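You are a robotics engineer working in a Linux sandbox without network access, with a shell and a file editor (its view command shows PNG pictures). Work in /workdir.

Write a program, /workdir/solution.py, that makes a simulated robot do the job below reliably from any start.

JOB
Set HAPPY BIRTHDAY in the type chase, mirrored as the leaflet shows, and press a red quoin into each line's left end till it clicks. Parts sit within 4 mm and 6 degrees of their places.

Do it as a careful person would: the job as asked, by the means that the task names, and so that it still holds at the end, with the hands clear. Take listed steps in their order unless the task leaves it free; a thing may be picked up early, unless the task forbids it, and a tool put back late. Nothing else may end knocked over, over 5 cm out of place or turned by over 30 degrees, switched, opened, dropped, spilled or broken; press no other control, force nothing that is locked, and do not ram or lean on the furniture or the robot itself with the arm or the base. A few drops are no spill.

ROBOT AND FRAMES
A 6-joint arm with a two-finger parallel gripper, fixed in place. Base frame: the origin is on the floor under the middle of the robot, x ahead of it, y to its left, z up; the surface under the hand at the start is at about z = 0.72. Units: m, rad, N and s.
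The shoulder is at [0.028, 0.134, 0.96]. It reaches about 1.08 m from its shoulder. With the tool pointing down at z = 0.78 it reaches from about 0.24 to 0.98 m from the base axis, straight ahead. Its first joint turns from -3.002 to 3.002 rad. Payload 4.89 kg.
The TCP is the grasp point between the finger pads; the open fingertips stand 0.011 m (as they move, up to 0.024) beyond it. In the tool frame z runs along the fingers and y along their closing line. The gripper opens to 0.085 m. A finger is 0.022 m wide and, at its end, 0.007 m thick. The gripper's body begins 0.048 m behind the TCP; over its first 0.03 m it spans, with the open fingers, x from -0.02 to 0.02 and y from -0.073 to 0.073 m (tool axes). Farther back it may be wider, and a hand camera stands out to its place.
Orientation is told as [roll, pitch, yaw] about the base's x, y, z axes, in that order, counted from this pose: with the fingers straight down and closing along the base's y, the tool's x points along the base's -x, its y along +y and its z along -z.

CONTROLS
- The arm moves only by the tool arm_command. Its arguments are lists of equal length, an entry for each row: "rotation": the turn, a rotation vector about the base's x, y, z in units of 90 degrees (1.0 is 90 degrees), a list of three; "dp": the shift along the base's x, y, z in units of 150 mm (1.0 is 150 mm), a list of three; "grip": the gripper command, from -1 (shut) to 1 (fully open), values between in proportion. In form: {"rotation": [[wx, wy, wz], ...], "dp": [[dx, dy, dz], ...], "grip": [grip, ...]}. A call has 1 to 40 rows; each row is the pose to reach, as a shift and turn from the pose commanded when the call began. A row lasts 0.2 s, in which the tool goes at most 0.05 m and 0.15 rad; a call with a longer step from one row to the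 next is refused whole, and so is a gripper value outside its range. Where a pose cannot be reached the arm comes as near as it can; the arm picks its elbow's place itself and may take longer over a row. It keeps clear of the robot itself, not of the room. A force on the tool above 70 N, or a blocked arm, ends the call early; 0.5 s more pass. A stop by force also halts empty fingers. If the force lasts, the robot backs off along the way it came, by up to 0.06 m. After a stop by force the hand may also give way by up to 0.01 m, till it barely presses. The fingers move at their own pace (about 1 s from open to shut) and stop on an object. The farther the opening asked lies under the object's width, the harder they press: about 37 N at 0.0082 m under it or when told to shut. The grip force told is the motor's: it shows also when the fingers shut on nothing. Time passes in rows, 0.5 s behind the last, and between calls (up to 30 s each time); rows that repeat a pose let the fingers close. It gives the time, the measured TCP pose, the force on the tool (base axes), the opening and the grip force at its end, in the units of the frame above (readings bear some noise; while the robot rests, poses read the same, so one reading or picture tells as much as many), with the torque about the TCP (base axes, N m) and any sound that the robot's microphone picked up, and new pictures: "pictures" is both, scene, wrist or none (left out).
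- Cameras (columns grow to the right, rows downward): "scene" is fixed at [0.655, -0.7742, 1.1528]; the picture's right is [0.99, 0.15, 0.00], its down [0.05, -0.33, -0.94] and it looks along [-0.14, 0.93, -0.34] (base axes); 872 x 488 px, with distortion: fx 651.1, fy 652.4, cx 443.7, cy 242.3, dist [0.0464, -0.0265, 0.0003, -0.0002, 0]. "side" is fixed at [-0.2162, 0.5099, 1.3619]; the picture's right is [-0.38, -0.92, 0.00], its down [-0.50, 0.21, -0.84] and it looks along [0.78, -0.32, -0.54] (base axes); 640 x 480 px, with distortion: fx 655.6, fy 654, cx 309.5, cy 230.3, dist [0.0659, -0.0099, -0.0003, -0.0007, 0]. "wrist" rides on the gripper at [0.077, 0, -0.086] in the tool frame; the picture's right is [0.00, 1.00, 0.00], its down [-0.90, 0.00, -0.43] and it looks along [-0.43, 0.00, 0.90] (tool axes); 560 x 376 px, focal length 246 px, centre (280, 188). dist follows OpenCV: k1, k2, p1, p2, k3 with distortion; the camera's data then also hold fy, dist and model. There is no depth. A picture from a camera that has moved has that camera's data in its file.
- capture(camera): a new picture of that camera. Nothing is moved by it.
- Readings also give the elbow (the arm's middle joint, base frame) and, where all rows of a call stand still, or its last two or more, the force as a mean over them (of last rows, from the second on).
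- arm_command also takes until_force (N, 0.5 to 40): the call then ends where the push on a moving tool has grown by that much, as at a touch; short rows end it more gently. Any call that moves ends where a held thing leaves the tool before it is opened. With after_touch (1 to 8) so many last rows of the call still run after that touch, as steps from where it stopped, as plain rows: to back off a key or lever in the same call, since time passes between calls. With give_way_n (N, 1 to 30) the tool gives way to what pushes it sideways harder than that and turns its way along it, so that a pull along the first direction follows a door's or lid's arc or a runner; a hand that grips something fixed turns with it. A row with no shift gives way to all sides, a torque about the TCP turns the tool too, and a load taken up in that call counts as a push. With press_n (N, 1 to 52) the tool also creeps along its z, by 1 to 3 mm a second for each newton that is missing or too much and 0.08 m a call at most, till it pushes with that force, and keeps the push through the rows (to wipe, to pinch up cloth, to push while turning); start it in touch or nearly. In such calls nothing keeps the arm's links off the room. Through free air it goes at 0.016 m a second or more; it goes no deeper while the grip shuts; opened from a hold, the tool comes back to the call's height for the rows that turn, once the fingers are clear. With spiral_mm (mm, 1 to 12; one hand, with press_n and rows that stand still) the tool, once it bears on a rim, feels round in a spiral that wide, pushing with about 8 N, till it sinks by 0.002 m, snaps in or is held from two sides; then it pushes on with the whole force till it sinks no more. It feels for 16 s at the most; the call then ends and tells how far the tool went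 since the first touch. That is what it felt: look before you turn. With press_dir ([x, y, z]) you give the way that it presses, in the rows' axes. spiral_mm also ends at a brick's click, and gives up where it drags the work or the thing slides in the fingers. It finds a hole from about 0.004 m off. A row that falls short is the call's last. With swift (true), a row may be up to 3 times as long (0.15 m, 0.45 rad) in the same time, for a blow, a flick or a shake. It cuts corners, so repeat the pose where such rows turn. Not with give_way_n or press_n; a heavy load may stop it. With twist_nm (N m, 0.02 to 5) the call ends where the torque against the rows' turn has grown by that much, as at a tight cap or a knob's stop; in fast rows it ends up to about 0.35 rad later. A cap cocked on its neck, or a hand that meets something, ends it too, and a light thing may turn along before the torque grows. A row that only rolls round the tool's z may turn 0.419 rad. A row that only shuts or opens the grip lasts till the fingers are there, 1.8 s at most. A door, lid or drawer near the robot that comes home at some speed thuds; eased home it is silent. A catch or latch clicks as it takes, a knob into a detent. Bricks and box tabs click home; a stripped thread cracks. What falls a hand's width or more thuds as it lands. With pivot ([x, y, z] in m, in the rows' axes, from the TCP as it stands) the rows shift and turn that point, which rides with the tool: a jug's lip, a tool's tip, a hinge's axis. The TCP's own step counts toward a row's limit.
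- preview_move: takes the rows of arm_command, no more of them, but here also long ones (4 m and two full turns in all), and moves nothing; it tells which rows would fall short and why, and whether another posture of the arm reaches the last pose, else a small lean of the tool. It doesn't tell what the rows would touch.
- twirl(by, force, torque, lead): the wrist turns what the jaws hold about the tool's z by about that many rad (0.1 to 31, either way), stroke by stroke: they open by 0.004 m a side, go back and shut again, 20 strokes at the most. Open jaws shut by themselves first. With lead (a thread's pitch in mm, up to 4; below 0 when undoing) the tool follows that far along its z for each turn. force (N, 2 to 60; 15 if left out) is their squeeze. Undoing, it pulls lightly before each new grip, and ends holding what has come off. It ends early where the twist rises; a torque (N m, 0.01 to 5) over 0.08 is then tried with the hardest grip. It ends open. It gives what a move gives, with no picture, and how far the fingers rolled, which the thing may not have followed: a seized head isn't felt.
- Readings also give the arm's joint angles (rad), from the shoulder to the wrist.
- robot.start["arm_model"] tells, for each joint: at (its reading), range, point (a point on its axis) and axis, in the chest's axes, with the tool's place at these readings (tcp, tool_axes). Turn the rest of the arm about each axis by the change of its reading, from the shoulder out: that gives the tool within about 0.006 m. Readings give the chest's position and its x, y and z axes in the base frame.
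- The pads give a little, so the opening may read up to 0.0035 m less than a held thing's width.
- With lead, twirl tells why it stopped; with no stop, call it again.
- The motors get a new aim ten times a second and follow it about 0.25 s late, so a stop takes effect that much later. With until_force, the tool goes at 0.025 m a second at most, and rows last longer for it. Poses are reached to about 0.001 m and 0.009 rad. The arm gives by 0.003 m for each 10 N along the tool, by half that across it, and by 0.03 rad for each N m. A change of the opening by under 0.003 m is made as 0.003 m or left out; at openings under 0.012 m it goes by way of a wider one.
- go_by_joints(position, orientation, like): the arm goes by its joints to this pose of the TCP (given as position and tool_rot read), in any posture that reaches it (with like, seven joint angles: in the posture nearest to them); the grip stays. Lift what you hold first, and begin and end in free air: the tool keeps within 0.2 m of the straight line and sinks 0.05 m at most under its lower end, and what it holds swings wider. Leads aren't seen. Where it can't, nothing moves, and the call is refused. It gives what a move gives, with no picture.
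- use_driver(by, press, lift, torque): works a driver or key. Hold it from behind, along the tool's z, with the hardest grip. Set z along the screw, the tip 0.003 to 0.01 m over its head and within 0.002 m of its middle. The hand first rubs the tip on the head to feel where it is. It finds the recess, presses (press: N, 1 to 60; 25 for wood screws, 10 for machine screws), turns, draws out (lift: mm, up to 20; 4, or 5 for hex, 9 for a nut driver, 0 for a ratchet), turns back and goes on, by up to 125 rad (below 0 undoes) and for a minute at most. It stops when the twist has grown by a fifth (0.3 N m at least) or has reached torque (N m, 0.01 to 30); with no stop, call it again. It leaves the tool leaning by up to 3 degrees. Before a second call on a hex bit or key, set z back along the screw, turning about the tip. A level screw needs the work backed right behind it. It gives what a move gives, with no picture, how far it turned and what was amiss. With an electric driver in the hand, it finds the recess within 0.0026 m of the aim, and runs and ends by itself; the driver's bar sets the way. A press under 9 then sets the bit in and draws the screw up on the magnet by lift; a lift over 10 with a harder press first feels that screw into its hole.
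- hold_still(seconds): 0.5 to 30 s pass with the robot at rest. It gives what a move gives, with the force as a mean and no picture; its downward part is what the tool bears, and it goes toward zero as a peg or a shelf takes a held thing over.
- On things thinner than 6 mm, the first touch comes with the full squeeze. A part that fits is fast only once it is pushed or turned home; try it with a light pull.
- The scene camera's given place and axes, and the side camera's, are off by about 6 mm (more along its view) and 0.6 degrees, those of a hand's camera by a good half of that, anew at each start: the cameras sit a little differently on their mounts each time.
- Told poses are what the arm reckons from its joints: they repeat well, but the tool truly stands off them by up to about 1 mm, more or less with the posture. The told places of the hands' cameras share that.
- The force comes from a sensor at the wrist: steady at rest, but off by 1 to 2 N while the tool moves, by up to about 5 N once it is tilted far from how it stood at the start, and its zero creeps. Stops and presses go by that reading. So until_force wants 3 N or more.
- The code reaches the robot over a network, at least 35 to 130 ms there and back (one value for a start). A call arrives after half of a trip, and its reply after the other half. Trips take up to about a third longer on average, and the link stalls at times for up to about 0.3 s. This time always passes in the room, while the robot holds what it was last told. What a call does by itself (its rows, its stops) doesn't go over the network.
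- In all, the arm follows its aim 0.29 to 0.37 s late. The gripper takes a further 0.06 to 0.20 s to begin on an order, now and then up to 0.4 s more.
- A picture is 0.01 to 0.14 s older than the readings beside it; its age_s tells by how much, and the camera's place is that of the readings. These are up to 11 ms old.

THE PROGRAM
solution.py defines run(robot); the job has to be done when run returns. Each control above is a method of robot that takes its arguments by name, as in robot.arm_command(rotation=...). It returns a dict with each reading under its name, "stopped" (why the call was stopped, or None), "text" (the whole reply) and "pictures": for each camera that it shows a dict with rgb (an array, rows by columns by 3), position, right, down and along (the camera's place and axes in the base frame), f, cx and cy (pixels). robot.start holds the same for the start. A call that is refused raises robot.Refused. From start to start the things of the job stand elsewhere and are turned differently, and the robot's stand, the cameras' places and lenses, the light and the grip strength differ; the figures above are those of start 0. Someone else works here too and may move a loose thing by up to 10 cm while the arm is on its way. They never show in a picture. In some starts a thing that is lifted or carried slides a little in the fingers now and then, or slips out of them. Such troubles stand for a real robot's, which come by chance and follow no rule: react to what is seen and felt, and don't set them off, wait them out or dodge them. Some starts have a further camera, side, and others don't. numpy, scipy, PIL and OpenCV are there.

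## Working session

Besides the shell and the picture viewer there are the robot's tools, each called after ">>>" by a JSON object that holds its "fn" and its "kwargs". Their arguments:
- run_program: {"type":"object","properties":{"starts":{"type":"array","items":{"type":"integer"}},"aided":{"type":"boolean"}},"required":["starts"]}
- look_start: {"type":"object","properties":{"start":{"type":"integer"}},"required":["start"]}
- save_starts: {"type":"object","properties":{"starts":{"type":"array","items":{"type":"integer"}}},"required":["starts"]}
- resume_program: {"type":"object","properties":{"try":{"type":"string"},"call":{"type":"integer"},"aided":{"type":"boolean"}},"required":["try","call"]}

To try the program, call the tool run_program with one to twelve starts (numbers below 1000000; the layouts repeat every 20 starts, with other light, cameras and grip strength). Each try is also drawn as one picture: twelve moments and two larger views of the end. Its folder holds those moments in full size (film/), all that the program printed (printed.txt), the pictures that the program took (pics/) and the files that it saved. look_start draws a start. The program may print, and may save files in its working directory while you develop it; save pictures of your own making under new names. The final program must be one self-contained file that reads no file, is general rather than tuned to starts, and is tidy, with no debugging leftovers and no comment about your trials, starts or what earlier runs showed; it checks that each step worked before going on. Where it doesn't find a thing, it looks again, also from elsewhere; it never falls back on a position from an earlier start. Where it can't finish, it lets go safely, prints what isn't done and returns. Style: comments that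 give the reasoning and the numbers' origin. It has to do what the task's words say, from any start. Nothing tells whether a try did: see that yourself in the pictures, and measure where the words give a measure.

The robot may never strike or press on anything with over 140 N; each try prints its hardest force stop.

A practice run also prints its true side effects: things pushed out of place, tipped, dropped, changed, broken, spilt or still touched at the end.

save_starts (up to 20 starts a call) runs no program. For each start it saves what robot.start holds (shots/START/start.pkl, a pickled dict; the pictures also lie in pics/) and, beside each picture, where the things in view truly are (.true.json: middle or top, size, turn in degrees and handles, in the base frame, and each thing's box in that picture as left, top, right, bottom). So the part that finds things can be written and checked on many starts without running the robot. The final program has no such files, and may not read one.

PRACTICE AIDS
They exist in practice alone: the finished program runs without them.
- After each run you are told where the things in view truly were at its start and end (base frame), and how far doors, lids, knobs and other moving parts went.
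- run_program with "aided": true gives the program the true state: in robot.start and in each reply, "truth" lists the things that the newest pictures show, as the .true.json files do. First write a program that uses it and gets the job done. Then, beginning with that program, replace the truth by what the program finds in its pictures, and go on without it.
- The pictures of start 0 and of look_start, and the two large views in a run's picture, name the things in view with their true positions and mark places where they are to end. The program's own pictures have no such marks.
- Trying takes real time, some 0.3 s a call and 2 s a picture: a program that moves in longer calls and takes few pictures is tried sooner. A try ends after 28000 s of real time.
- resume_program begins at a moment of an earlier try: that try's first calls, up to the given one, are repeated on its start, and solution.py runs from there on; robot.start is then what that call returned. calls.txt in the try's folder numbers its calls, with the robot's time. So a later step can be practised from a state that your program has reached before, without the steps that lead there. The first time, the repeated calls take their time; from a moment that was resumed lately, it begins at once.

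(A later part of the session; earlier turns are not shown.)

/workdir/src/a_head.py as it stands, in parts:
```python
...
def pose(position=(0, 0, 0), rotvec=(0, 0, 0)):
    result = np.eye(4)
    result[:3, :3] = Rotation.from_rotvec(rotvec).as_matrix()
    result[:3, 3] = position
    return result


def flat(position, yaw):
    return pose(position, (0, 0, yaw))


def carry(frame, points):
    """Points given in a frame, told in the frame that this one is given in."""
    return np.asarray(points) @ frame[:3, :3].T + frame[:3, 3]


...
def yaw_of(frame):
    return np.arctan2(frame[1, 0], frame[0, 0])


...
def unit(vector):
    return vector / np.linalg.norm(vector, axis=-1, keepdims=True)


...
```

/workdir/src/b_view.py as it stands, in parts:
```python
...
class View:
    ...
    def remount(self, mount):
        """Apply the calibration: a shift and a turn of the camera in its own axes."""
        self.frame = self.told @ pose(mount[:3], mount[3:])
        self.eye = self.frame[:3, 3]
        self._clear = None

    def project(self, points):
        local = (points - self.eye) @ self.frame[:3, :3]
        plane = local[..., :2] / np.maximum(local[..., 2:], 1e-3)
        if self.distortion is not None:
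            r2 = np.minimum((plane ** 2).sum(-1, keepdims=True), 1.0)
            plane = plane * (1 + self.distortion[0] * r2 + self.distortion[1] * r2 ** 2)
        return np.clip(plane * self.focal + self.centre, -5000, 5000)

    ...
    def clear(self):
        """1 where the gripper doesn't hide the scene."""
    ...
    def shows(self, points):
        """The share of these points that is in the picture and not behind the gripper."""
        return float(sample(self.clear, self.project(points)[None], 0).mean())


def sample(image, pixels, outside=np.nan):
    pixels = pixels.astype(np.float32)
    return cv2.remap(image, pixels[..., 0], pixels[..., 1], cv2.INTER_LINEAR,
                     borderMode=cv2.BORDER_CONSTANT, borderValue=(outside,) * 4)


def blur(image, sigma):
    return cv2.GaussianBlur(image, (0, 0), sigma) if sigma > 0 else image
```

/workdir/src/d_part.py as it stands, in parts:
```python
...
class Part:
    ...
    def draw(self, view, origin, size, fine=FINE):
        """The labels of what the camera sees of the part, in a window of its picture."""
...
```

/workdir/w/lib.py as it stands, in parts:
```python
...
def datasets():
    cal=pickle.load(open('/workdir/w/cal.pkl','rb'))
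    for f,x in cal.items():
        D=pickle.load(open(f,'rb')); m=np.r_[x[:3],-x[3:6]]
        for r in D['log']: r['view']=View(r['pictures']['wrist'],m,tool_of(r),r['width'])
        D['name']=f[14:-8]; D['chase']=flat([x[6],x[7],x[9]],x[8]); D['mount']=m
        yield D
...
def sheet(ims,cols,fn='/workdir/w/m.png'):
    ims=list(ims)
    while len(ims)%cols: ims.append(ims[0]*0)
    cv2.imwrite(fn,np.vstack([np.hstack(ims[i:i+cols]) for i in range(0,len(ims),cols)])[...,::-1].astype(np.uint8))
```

```bash
cd /workdir; cat > src/c_site.py <<'E'
# ------------------------------------------------------------------------------------------------
# The chase
# ------------------------------------------------------------------------------------------------
def yellowness(rgb):
    return (rgb[..., 0] - rgb[..., 2]) / (rgb.sum(-1) + 30)


def spot_chase(view, centre, radius, cell):
    """The best match for a grey rectangle in a ring of wood: a score from 0 to 1, and its pose."""
    steps = np.arange(-int(radius / cell), int(radius / cell) + 1) * cell
    grid = np.stack(np.broadcast_arrays(steps[None], steps[:, None], 0.0), -1)
    wood = np.clip(yellowness(view.rgb) / 0.12, 0, 1)       # the board reads about 0.12, steel below 0
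    best = (-np.inf, None)
    for yaw in np.radians(np.arange(0, 180, 3)):
        points = carry(flat(centre, yaw), grid)
        plan = sample(wood, view.project(points), 0.5)

        def mean(x, y, width, depth):
            boxed = cv2.blur(plan, (round(width / cell), round(depth / cell)))
            return np.roll(boxed, (-round(y / cell), -round(x / cell)), (0, 1))

        quarters = list(itertools.product((-1, 1), repeat=2))
        ring = [mean(0.145 * x, 0, 0.02, 0.12) for x in (-1, 1)]
        ring += [mean(0.06 * x, 0.082 * y, 0.12, 0.02) for x, y in quarters]
        inner = [mean(0.06 * x, 0.03 * y, 0.12, 0.06) for x, y in quarters]
        score = (np.min(ring, 0) + np.mean(ring, 0) - np.max(inner, 0) - np.mean(inner, 0)) / 2
        peak = np.unravel_index(score.argmax(), score.shape)
        if score[peak] > best[0]:
            best = (score[peak], flat(points[peak], yaw))
    return best


def chase_rim():
    """Points along the outer edge of the chase's top, and the outward direction at each."""
    points, outward = [], []
    for axis, side in itertools.product((0, 1), (-1, 1)):
        for share in np.linspace(-0.93, 0.93, 28 if axis else 14):
            points.append(np.append(CHASE_HALF * ((share, side) if axis else (side, share)), 0))
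            outward.append(side * np.eye(3)[axis])
    return np.array(points), np.array(outward)


RIM, RIM_OUTWARD = chase_rim()


def find_rim(view, chase, reach, clear):
    """Where steel turns to wood within `reach` px of the rim: which points, their pixels and normals."""
    points, outward = carry(chase, RIM), RIM_OUTWARD @ chase[:3, :3].T
    pixels = view.project(points)
    along = unit(view.project(points + 1e-4 * np.cross(UP, outward)) - pixels + 1e-9)
    across = along[:, ::-1] * [1, -1]
    across *= np.sign(((view.project(points + 1e-4 * outward) - pixels) * across).sum(1, keepdims=True))
    offsets = np.arange(-reach - 1, reach + 1.1, 0.25)
    lines = pixels[:, None] + offsets[:, None] * across[:, None]
    profile = np.mean([sample(view.rgb[..., 0] - view.rgb[..., 2], lines + k * along[:, None], 0)
                       for k in range(-2, 3)], 0)
    rise = profile[:, 8:] - profile[:, :-8]
    weight = np.maximum(rise - 0.5 * rise.max(1, keepdims=True), 0) + 1e-9
    found = pixels + across * ((weight * offsets[4:-4]).sum(1) / weight.sum(1))[:, None]
    # An outer wall that faces the camera mirrors the board and makes the edge vague.
    usable = (rise.max(1) > 15) & (sample(clear, lines, 0).min(1) > 0.99) & (((view.eye - points) * outward).sum(1) < 0)
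    return usable, found[usable], across[usable]


def fit_chase(views, chase, mount=None, reaches=(14, 8, 4, 2.5, 2.5), parts=()):
    """Fit the chase's place to its rim and, if a mount is given, the camera's mount along with it.

    Gives the chase, the mount and the number of rim points per picture that fit within 1 px.
    """
    clears = [view.clear * (1 - covered(parts, view)) for view in views]
    # Weak pulls toward the first guess settle what the pictures leave open. The task puts the
    # mount's error at about 4 mm and 0.006 rad; 0.3 px is the scatter of a rim point.
    spread = np.array([0.01, 0.01, 0.03] + ([] if mount is None else [0.004] * 3 + [0.006] * 3))
    values = np.zeros(3) if mount is None else np.r_[0, 0, 0, mount]

    def apply(values):
        if mount is not None:
            for view in views:
                view.remount(values[3:])
        return chase @ flat((values[0], values[1], 0), values[2])

    def errors(values):
        points = carry(apply(values), RIM)
        return np.concatenate([((view.project(points[usable]) - found) * across).sum(1)
                               for view, (usable, found, across) in zip(views, rims)] + [0.3 * values / spread])

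    for reach in reaches:
        current = apply(values)
        rims = [find_rim(view, current, reach, clear) for view, clear in zip(views, clears)]
        values = least_squares(errors, values, loss="soft_l1", f_scale=0.3, x_scale=1e-3).x
    support = (np.abs(errors(values)[:-len(values)]) < 1).sum() / len(views)
    return apply(values), values[3:], support


def facing_marks(chase, views):
    """The chase's pose with x toward the end that bears the two brass triangles."""
    def brass(side):
        marks = carry(chase, [(side * 0.1195, y, 0) for y, _ in LINES])
        return np.mean([sample(yellowness(view.rgb), view.project(marks)[None], 0).mean()
                        for view in views if view.shows(marks) > 0.99] or [0])

    return chase if brass(1) > brass(-1) else chase @ flat((0, 0, 0), np.pi)


# ------------------------------------------------------------------------------------------------
# Colours
# ------------------------------------------------------------------------------------------------
# Means and spreads of (redness, yellowness, lightness) in log units. They are counted from the
# board's colour, which cancels the light and the camera's cast. Taken from labelled pictures.
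COLOURS = {
    "board": (((0, 0.005, -0.03), (0.018, 0.045, 0.15)), ((0, 0.06, -0.33), (0.022, 0.055, 0.18))),
    "table": (((-0.24, -0.10, -0.27), (0.04, 0.035, 0.2)), ((-0.26, -0.08, -0.8), (0.06, 0.06, 0.35))),
    "steel": (((0.01, -0.27, -0.4), (0.03, 0.05, 0.5)),),
    "wall": (((-0.03, 0.08, -0.9), (0.08, 0.14, 0.35)),),           # the board's and the chase's sides
    "other": (((0.01, -0.17, -0.3), (0.03, 0.04, 0.5)), ((-0.23, 0.44, -0.35), (0.06, 0.1, 0.3))),
    "ink": (((0.11, -0.32, -0.85), (0.055, 0.07, 0.4)), ((0.06, -0.1, -1.5), (0.08, 0.15, 0.35))),
    "lit wood": (((-0.01, 0.07, -0.1), (0.028, 0.075, 0.25)),),
    "dim wood": (((0, 0.25, -0.58), (0.045, 0.075, 0.24)),),
    "spacer": (((0.17, -0.07, -0.58), (0.04, 0.1, 0.25)), ((0.16, 0.19, -1.35), (0.06, 0.08, 0.3))),
    "quoin": (((0.68, -0.12, -0.6), (0.22, 0.17, 0.45)),),
}
MATERIALS = ("ink", "lit wood", "dim wood", "spacer", "quoin")


def shades(rgb):
    logs = np.log(blur(rgb, 0.7) + 12)
    return logs @ np.array([[1, 0, 1 / 3], [-1.55, 1, 1 / 3], [0.55, -1, 1 / 3]], np.float32)


def likelihood(shade, name):
    """The density of a colour class, with wide tails for noise and mixed pixels."""
    return np.mean([(1 + (((shade - np.float32(mean)) / np.float32(spread)) ** 2).sum(-1) / 8) ** -5.5 / np.prod(spread)
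                    for mean, spread in COLOURS[name]], 0).astype(np.float32)


# ------------------------------------------------------------------------------------------------
# The work top
# ------------------------------------------------------------------------------------------------
class Site:
    """What stays put: the heights, the board, and a map of other things such as the leaflet."""
    CELL = 0.003
    EXTENT = (0.63, 0.51)       # half the map's size, about the chase

    def __init__(self, chase, views):
        self.frame = chase
        self.board_z = chase[2, 3] - CHASE_HEIGHT
        self.table_z = self.board_z - BOARD_THICK
        x, y = (np.arange(-extent, extent, self.CELL) for extent in self.EXTENT)
        self.grid = carry(chase, np.stack(np.broadcast_arrays(x[None], y[:, None], 0.0), -1))
        ring = carry(chase, RIM + 0.022 * RIM_OUTWARD - CHASE_HEIGHT * UP)
        self.white = np.nanmedian(np.vstack([sample(self.masked(view, shades(view.rgb)), view.project(ring)[None])[0]
                                             for view in views]), 0)
        self.board, self.board_half, self.heights, self.foreign = None, None, None, None

    @staticmethod
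    def masked(view, image):
        return np.where(view.clear.reshape(view.clear.shape + (1,) * (image.ndim - 2)) > 0, image, np.nan).astype(np.float32)

    def plan(self, view, image, height):
        """An image as it lies on the map at this height; NaN where the view doesn't show it."""
        return sample(self.masked(view, image), view.project(self.grid * [1, 1, 0] + height * UP))

    def look_up(self, chart, points, outside):
        cells = ((points - self.frame[:3, 3]) @ self.frame[:3, :2] + self.EXTENT) / self.CELL
        return sample(chart, cells.reshape(1, -1, 2), outside).reshape(points.shape[:-1])

    def square(self, size):
        return np.ones((round(size / self.CELL) | 1,) * 2, np.uint8)

    def chart(self, views):
        """Find the board's outline, and take all that is neither board nor table for an obstacle."""
        seen = {"board": [], "table": [], "cloth": []}
        for view in views:
            shade = shades(view.rgb) - self.white
            rest = likelihood(shade, "dim wood") + likelihood(shade, "other") + 5
            seen["board"].append(self.plan(view, likelihood(shade, "board") > rest, self.board_z))
            seen["table"].append(self.plan(view, likelihood(shade, "table") > rest, self.table_z))
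            seen["cloth"].append(self.plan(view, (shade[..., 0] < -0.12) & (shade[..., 1] > 0.25), self.table_z + 0.015))
        votes = {name: np.nansum(plans, 0) / np.maximum(np.isfinite(plans).sum(0), 1) for name, plans in seen.items()}
        under_chase = outside_by(self.frame, CHASE_HALF + 0.012, self.grid) < 0
        wood = cv2.morphologyEx(((votes["board"] > 0.45) | under_chase).astype(np.uint8), cv2.MORPH_OPEN, self.square(0.027))
        pieces = cv2.connectedComponents(wood)[1]
        points = self.grid[pieces == pieces[under_chase][0]][:, :2]
        middle, size, angle = cv2.minAreaRect(points.astype(np.float32))
        self.board = flat((*middle, self.board_z), np.radians(angle))
        self.board_half = np.array(size) / 2

        bare = (np.nan_to_num(seen["table"]).max(0) > 0.7) | (outside_by(self.board, self.board_half, self.grid) < 0.004)
        # What is thinner than 60 mm is a loose part; those are kept clear of by their models.
        self.foreign = cv2.morphologyEx((~bare).astype(np.uint8), cv2.MORPH_OPEN, self.square(0.06))
        # The folded cloth is 25 mm high and the tray 55. The leaflet leans back from its foot, rising
        # 1.9 mm in each. As pictures from above don't tell a tray from a leaflet, both get both.
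        cloth = cv2.morphologyEx((votes["cloth"] > 0.4).astype(np.uint8), cv2.MORPH_CLOSE, self.square(0.09))
        cloth = cv2.dilate(cloth, self.square(0.03))
        inward = cv2.distanceTransform(self.foreign * (1 - cloth), cv2.DIST_L2, 5) * self.CELL
        rise = np.where(cloth > 0, 0.025, np.clip(1.9 * inward, 0.055, 0.28))
        self.heights = (self.table_z + self.foreign * rise).astype(np.float32)

    def off_board(self, points):
        return outside_by(self.board, self.board_half, points)

    def floor(self, points):
        return np.where(self.off_board(points) < 0, self.board_z, self.table_z)

    def evidence(self, view, chase):
        """For each pixel and material, from -1 to 1: how much likelier it is than what lies behind."""
        def region(frame, half, z, grow):
            mask = np.zeros(view.rgb.shape[:2], np.uint8)
            corners = np.array([(1, 1), (-1, 1), (-1, -1), (1, -1), (1, 1)]) * (half + grow)
            edge = np.linspace(corners[:-1], corners[1:], 20, axis=1).reshape(-1, 2)
            points = carry(frame, np.c_[edge, np.full(len(edge), z)])
            points = points[(points - view.eye) @ view.frame[:3, 2] > 0.03]
            if len(points) > 2:
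                cv2.fillConvexPoly(mask, cv2.convexHull(view.project(points).astype(np.int32)), 1)
            return mask.astype(np.float32)

        shade = shades(view.rgb) - self.white
        board, board_core = (region(self.board, self.board_half, 0, grow) for grow in (0.005, -0.005))
        steel, steel_core = (region(chase, CHASE_HALF, 0, grow) for grow in (0.002, -0.002))
        walls = np.maximum(np.maximum(board, region(self.board, self.board_half, -BOARD_THICK, 0.005)) - board_core,
                           np.maximum(steel, region(chase, CHASE_HALF, -CHASE_HEIGHT, 0.003)) - steel_core)
        behind = (board * (1 - steel_core) * likelihood(shade, "board") + steel * likelihood(shade, "steel")
                  + (1 - board_core) * (likelihood(shade, "table") + 0.2 * likelihood(shade, "other"))
                  + walls * likelihood(shade, "wall"))
        floor = 3       # the density of colours that fit no class
        ratios = np.stack([(likelihood(shade, name) + floor) / (behind + floor) for name in MATERIALS], -1)
        return np.clip(np.log(ratios) / 3, -1, 1) * view.clear[..., None]


def outside_by(frame, half, points):
    """How far points lie outside a rectangle, seen from above; below 0 within it."""
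    return (np.abs((points - frame[:3, 3]) @ frame[:3, :2]) - half).max(-1)


E
cat >> src/d_part.py <<'E'
def covered(parts, view):
    """1 where the picture shows one of these parts."""
    mask = np.zeros(view.rgb.shape[:2], np.uint8)
    for part in parts:
        mask |= part.draw(view, np.zeros(2), view.size, 1)
    return cv2.dilate((mask > 0).astype(np.float32), np.ones((5, 5), np.uint8))


E
cat > w/t8.py <<'E'
import sys; sys.path.insert(0,'w')
from lib import *
ims=[]
for D in datasets():
    if D['name'] not in sys.argv[1:]: continue
    t=time.time()
    V=[r['view'] for r in D['log'][:7]]
    c0=flat([*D['c'][:2],0.744],D['al'])
    ch,m,sup=fit_chase(V,c0,np.zeros(6)); ch=facing_marks(ch,V); print(D['name'],ch[:3,3].round(4),yaw_of(ch),(m*1000).round(1),sup)
    S=[r['view'] for r in D['log'] if r['tag'] in('first','survey')]
    site=Site(ch,V); site.chart(S); print(site.white,site.board_half*2,carry(np.linalg.inv(ch),site.board[:3,3]),yaw_of(site.board)-yaw_of(ch),time.time()-t)
    mos=np.nan_to_num(np.nanmedian([site.plan(v,v.rgb,0.725) for v in S],0))
    E=[site.evidence(v,ch) for v in S]
    P=np.array([site.plan(v,e.max(-1),0.739) for v,e in zip(S,E)]); occ=np.nansum(P,0)/np.maximum(np.isfinite(P).sum(0),2)
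    o=np.dstack([np.clip(occ,0,1)*255,np.clip(occ,0,1)*255,(site.heights-0.72)/0.12*255]).clip(0,255)
    ims+= [cv2.resize(x[::-1],None,fx=1.4,fy=1.4) for x in (mos,o)]
    e=E[-1]; ims.append(cv2.resize(np.dstack([np.maximum(e[...,2],e[...,4]),np.maximum(e[...,1],e[...,3]),np.maximum(e[...,0],e[...,3])]).clip(0,1)*255,ims[-1].shape[1::-1])); print(time.time()-t)
sheet(ims,3)
E
python3 w/t8.py 7 103 110 2>&1 | grep -v -i warn
```

```text
  mos=np.nan_to_num(np.nanmedian([site.plan(v,v.rgb,0.725) for v in S],0))
7 [0.4827 0.5596 0.744 ] -0.00016771512246055345 [-0.5  0.4 -3.9 -2.2 -3.2 -0.9] 60.42857142857143
[-0.03831595  0.20908567  5.1337595 ] [0.27899998 0.71399993] [ 7.79089191e-08  1.94999940e-02 -1.50000000e-02] 1.570796395926737 0.8707218170166016
2.0946264266967773
103 [0.5953 0.1265 0.744 ] -0.7842307120641665 [-1.5 -1.2  4.4  4.7  2.7 -1.2] 58.142857142857146
[-0.00541397  0.21485676  4.9876475 ] [0.27900001 0.71399993] [ 1.08139001e-07  1.95000315e-02 -1.50000000e-02] 1.5707962721254511 0.7603394985198975
2.000603675842285
110 [0.3323 0.6601 0.744 ] -0.0008446256862650051 [ 0.2  0.6 -8.6 -0.9 -0.3  1.6] 55.285714285714285
[-0.03084895  0.21352631  5.318147  ] [0.27900001 0.71399993] [ 5.66822717e-08  1.94999768e-02 -1.50000000e-02] 1.570796330941443 0.7687668800354004
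1.9678306579589844
```

View /workdir/w/m.png

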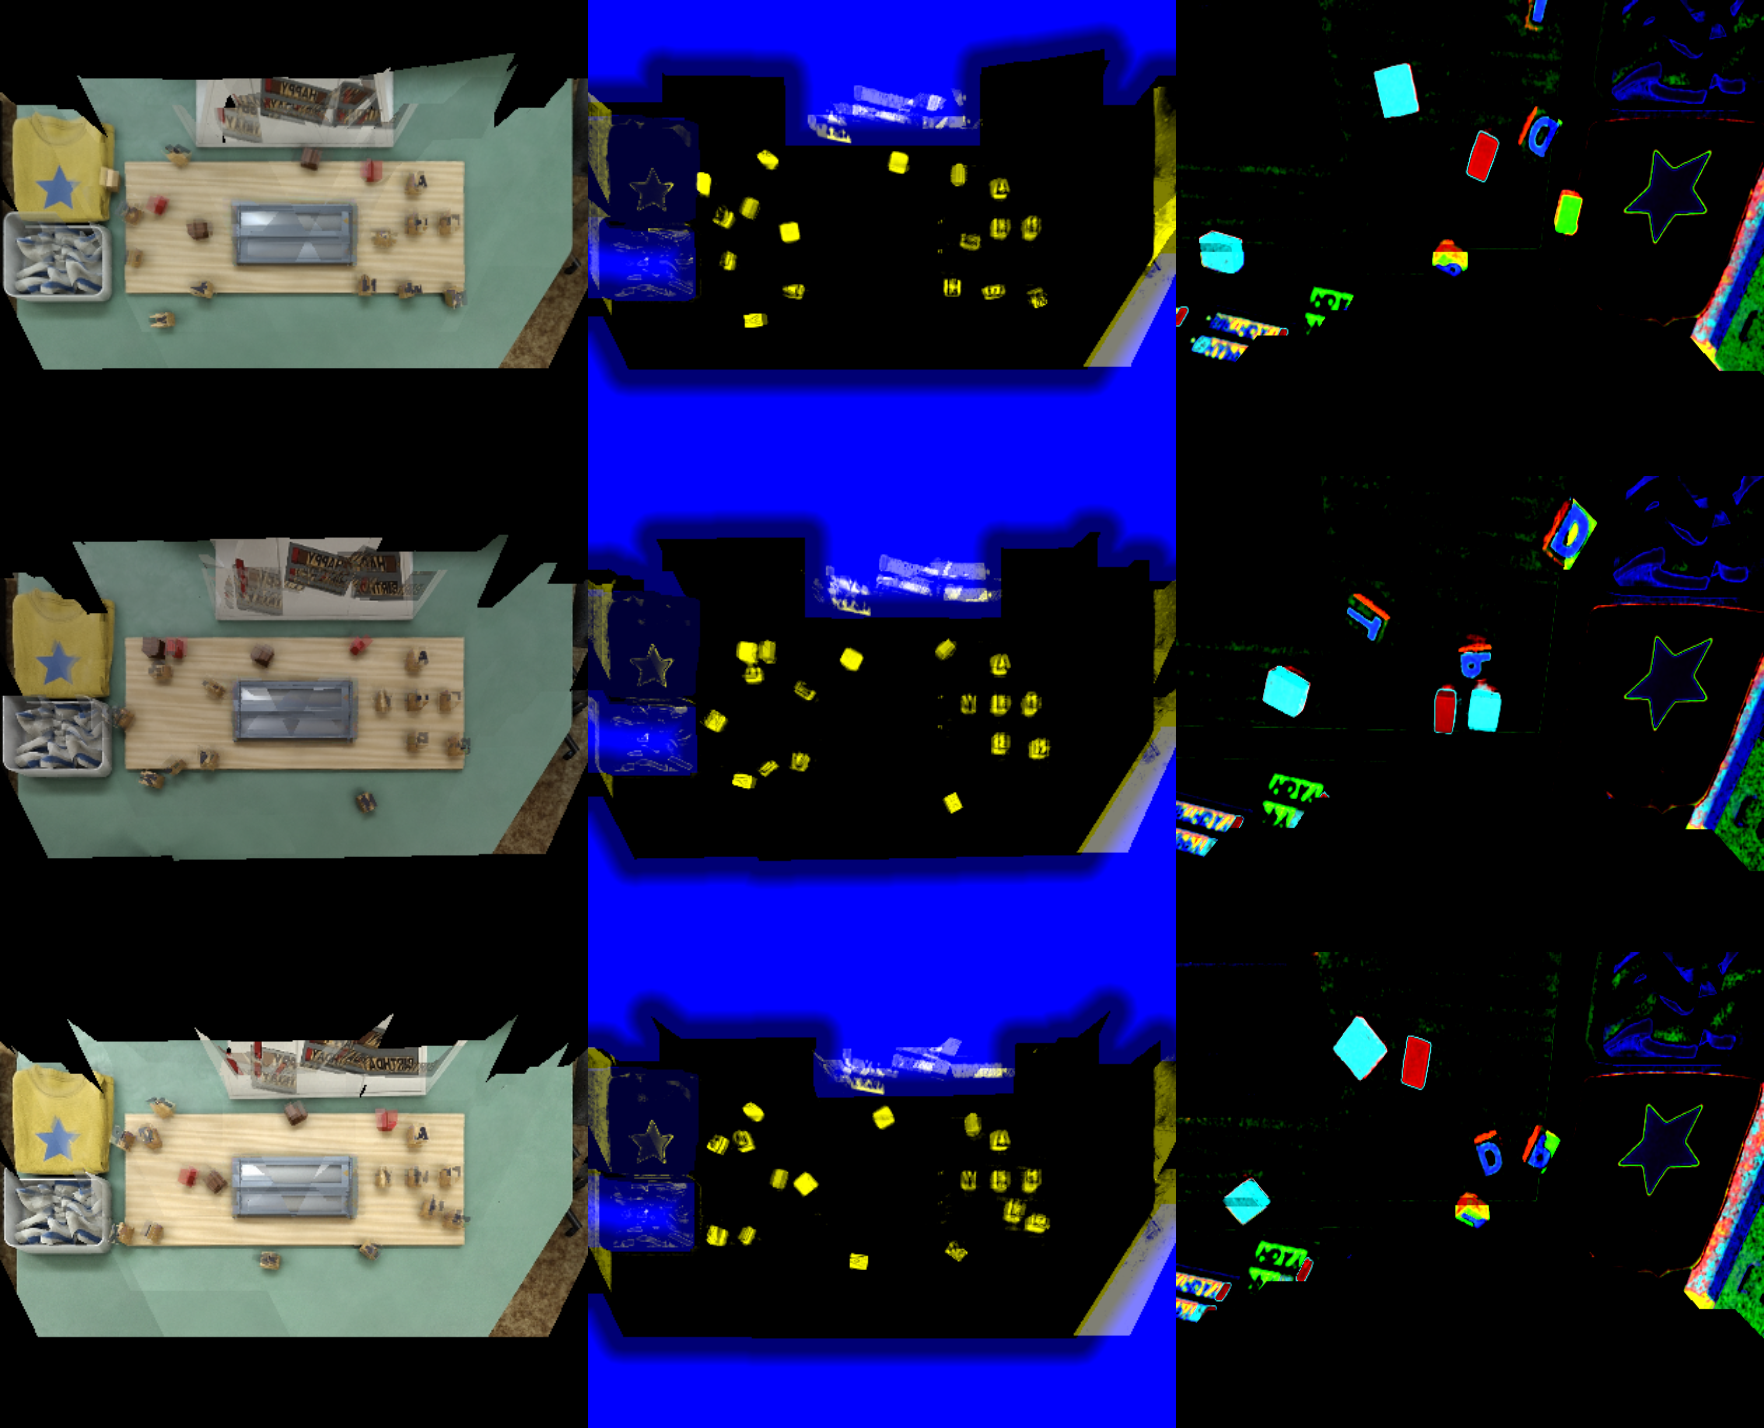

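```bash
cd /workdir && ls . src w runs && cat src/a_head.py src/b_view.py
```

```text
.:
pics
runs
shots
solution.py
src
start0
w

runs:
002_start1
003_start1
004_start1
005_start7
005_start9
006_start103
006_start104
006_start110
006_start111
006_start114
006_start115
006_start116
006_start119

src:
a_head.py
b_view.py
c_site.py
d_part.py

w:
base.py
cal.pkl
collect.py
glyphs.pkl
leaf.png
lib.py
m.png
m2.py
mont.py
rect.py
sc0.png
sc1.png
t1.py
t2.py
t3.py
t3b.py
t4.py
t5.py
t6.py
t7.py
t7b.py
t8.py
touch.py
tr.py
vis0.py
wr0.png
wr1.png
x1.npy
z.py
"""Set HAPPY BIRTHDAY, mirrored, in the type chase and lock both lines with the red quoins.

The chase is found in the start pictures and then serves as the target that calibrates the hand
camera. The parts are found by laying a drawn model of each over the hand camera's pictures. A part
that is tilted, lies on its side, is hemmed in or is at the edge of the reach is first put down
upright on a free spot. Every part is looked at before it is taken, in the hand, and once it is set.
Units are m, rad and N; a pose is a 4 x 4 matrix in the base frame.
"""
import itertools

import cv2
import numpy as np
from scipy.optimize import least_squares
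from scipy.spatial.transform import Rotation

# ------------------------------------------------------------------------------------------------
# The kit. Sizes were measured in rectified close-ups, heights by touch.
# Chase frame: origin in the middle of the frame's top, x toward the brass marks (the lines' right
# ends), y toward the upper line. A part's frame: origin in the middle of its underside, y toward
# the letter's head, z out of its face. A set part has the axes of the chase.
# ------------------------------------------------------------------------------------------------
TABLE_GUESS = 0.72              # from the task; only used until the chase has been touched
BOARD_THICK = 0.009
CHASE_HEIGHT = 0.015
CHASE_HALF = np.array([0.1266, 0.0646])
CHANNEL_DEPTH = 0.010
CHANNEL_END = 0.1115            # the channels run from -x to +x of this
BODY = 0.036                    # every part's size across the line
SHOULDER = 0.020                # height of a block's wooden body
FACE = 0.0233                   # height of a letter's raised face
WIDTH = {"A": 0.0295, "B": 0.0255, "D": 0.0275, "H": 0.028, "I": 0.013, "P": 0.0243, "R": 0.0262,
         "T": 0.0235, "Y": 0.027, "spacer": 0.0332, "quoin": 0.020}
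PLAIN_HEIGHT = {"spacer": 0.0187, "quoin": 0.020}
# The leaflet's steps 2 and 3: each line's y and its parts from the right end leftward.
LINES = ((0.0308, ("spacer", "H", "A", "P", "P", "Y", "spacer")), (-0.0308, tuple("BIRTHDAY")))
# Outlines of the mirrored faces, then of their holes, as x y pairs in mm.
GLYPHS = {
    "A": ("-13.2 -16 -5.4 -16 -4.3 -11.3 4.3 -11.3 5.4 -16 13.2 -16 4.7 16 -4.7 16",
          "-2.7 -4.3 0 7.5 2.7 -4.3"),
    "B": ("11.3 -16 11.3 16 -3.5 16 -7.3 15 -9.7 12.5 -10.7 8.5 -10.2 4.5 -8.8 2 -6.9 0.6 -9.3 -1 "
          "-10.8 -3.5 -11.3 -7.5 -10.5 -11.8 -8 -14.8 -4 -16",
          "3.6 3.4 -1.5 3.4 -3 4.7 -3 7.7 -1.5 9 3.6 9", "3.6 -8.7 -2 -8.7 -3.6 -7.3 -3.6 -4.4 -2 -3 3.6 -3"),
    "D": ("12.2 -16 12.2 16 1 16 -4 15 -8 12.3 -10.8 7.8 -12.2 2.5 -12.2 -2.5 -10.8 -8 -8 -12.4 -4 -15 1 -16",
          "4.1 -8.4 0.5 -8.2 -2.2 -6.5 -3.8 -2.5 -3.8 2.5 -2.2 6.5 0.5 8.2 4.1 8.4"),
    "H": ("-12.6 -16 -4.4 -16 -4.4 -3.9 4.4 -3.9 4.4 -16 12.6 -16 12.6 16 4.4 16 4.4 3.9 -4.4 3.9 -4.4 16 -12.6 16",),
    "I": ("-5 -16 5 -16 5 16 -5 16",),
    "P": ("10.6 -16 10.6 16 -2.5 16 -6.5 14.7 -9.4 11.3 -10.6 7 -10.6 3.5 -9.4 -1 -6.5 -4.3 -2.5 -5.6 2.8 -5.6 2.8 -16",
          "2.8 1.7 -1 1.7 -2.6 3.3 -2.6 6.8 -1 8.4 2.8 8.4"),
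    "R": ("11.6 -16 11.6 16 -3 16 -7 14.8 -9.8 11.5 -10.8 7 -10.2 2.5 -8.7 -0.5 -6.5 -2.5 -11.6 -16 -3.5 -16 "
          "0.7 -4.2 3.8 -4.2 3.8 -16", "3.8 3 -1.3 3 -3 4.5 -3 7.4 -1.3 8.9 3.8 8.9"),
    "T": ("-3.3 -16 3.3 -16 3.3 7.7 10.2 7.7 10.2 16 -10.2 16 -10.2 7.7 -3.3 7.7",),
    "Y": ("-3.6 -16 3.6 -16 3.6 -3.3 11.9 16 4.3 16 0 6.2 -4.3 16 -11.9 16 -3.6 -3.3",),
}
OUTLINES = {kind: [np.array(ring.split(), float).reshape(-1, 2) / 1000 for ring in rings]
            for kind, rings in GLYPHS.items()}

# ------------------------------------------------------------------------------------------------
# Geometry
# ------------------------------------------------------------------------------------------------
UP = np.array([0.0, 0.0, 1.0])
DOWNWARD = np.diag([-1.0, 1.0, -1.0])       # the tool's axes at roll = pitch = yaw = 0
CORNERS = np.array(list(itertools.product((0, 1), repeat=3)), float)


def pose(position=(0, 0, 0), rotvec=(0, 0, 0)):
    result = np.eye(4)
    result[:3, :3] = Rotation.from_rotvec(rotvec).as_matrix()
    result[:3, 3] = position
    return result


def flat(position, yaw):
    return pose(position, (0, 0, yaw))


def carry(frame, points):
    """Points given in a frame, told in the frame that this one is given in."""
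    return np.asarray(points) @ frame[:3, :3].T + frame[:3, 3]


def shifted(frame, shift):
    return pose(shift) @ frame


def turned(frame, rotvec, pivot):
    return pose(pivot, rotvec) @ pose(-np.asarray(pivot)) @ frame


def rotvec_of(matrix):
    return Rotation.from_matrix(matrix[:3, :3]).as_rotvec()


def yaw_of(frame):
    return np.arctan2(frame[1, 0], frame[0, 0])


def wrap(angle, period=2 * np.pi):
    return (angle + period / 2) % period - period / 2


def unit(vector):
    return vector / np.linalg.norm(vector, axis=-1, keepdims=True)


def norm(vector):
    return np.linalg.norm(vector, axis=-1)


def box_corners(low, high):
    return np.asarray(low) + CORNERS * np.subtract(high, low)


# ------------------------------------------------------------------------------------------------
# The gripper's shape, in the tool frame
# ------------------------------------------------------------------------------------------------
FULL_OPENING = 0.085
FINGER_HALF = 0.011


def fingertip(opening):
    """How far the tips stand beyond the TCP: they swing on 57 mm links, from 24 mm shut to 11 open."""
    return np.sqrt(0.05715 ** 2 - (opening / 2 - 0.006) ** 2) - 0.0328


def finger_boxes(opening):
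    """Tip, shank and linkage of both fingers, as (low, high) corners."""
    inner, tip = opening / 2, fingertip(opening)
    boxes = []
    for side in (-1, 1):
        for half, outer, start, end in ((FINGER_HALF, inner + 0.0075, tip - 0.018, tip),
                                        (FINGER_HALF, inner + 0.014, tip - 0.038, tip - 0.018),
                                        (0.015, inner + 0.030, -0.048, tip - 0.034)):
            y = sorted((side * inner, side * outer))
            boxes.append(((-half, y[0], start), (half, y[1], end)))
    return boxes


# ------------------------------------------------------------------------------------------------
# Pictures
# ------------------------------------------------------------------------------------------------
class View:
    """A picture with its camera. For the hand camera, `tool` and `opening` tell where the fingers are."""

    def __init__(self, picture, mount=np.zeros(6), tool=None, opening=FULL_OPENING):
        self.rgb = picture["rgb"].astype(np.float32)
        self.size = np.array(self.rgb.shape[1::-1])
        self.focal = np.array([picture["f"], picture.get("fy", picture["f"])])
        self.centre = np.array([picture["cx"], picture["cy"]]) - 0.5
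        self.distortion = picture.get("dist")
        axes = np.array([picture["right"], picture["down"], picture["along"]]).T
        self.told = pose(picture["position"], rotvec_of(axes))
        self.tool, self.opening = tool, opening
        self.remount(mount)

    def remount(self, mount):
        """Apply the calibration: a shift and a turn of the camera in its own axes."""
        self.frame = self.told @ pose(mount[:3], mount[3:])
        self.eye = self.frame[:3, 3]
        self._clear = None

    def project(self, points):
        local = (points - self.eye) @ self.frame[:3, :3]
        plane = local[..., :2] / np.maximum(local[..., 2:], 1e-3)
        if self.distortion is not None:
            r2 = np.minimum((plane ** 2).sum(-1, keepdims=True), 1.0)
            plane = plane * (1 + self.distortion[0] * r2 + self.distortion[1] * r2 ** 2)
        return np.clip(plane * self.focal + self.centre, -5000, 5000)

    def lift(self, pixel, height):
        """The point at this height that a pixel of the hand camera shows."""
        ray = self.frame[:3, :3] @ np.append((pixel - self.centre) / self.focal, 1)
        return self.eye + ray * (height - self.eye[2]) / min(ray[2], -1e-3)

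    @property
    def clear(self):
        """1 where the gripper doesn't hide the scene."""
        if self._clear is None:
            mask = np.ones(self.rgb.shape[:2], np.uint8)
            if self.tool is not None:
                for low, high in finger_boxes(self.opening) + [((-0.022, -0.075, -0.06), (0.022, 0.075, -0.04))]:
                    hull = cv2.convexHull(self.project(carry(self.tool, box_corners(low, high))).astype(np.int32))
                    cv2.fillConvexPoly(mask, hull, 0)
            self._clear = cv2.erode(mask, np.ones((5, 5), np.uint8)).astype(np.float32)
        return self._clear

    def shows(self, points):
        """The share of these points that is in the picture and not behind the gripper."""
        return float(sample(self.clear, self.project(points)[None], 0).mean())


def sample(image, pixels, outside=np.nan):
    pixels = pixels.astype(np.float32)
    return cv2.remap(image, pixels[..., 0], pixels[..., 1], cv2.INTER_LINEAR,
                     borderMode=cv2.BORDER_CONSTANT, borderValue=(outside,) * 4)


def blur(image, sigma):
    return cv2.GaussianBlur(image, (0, 0), sigma) if sigma > 0 else image
```

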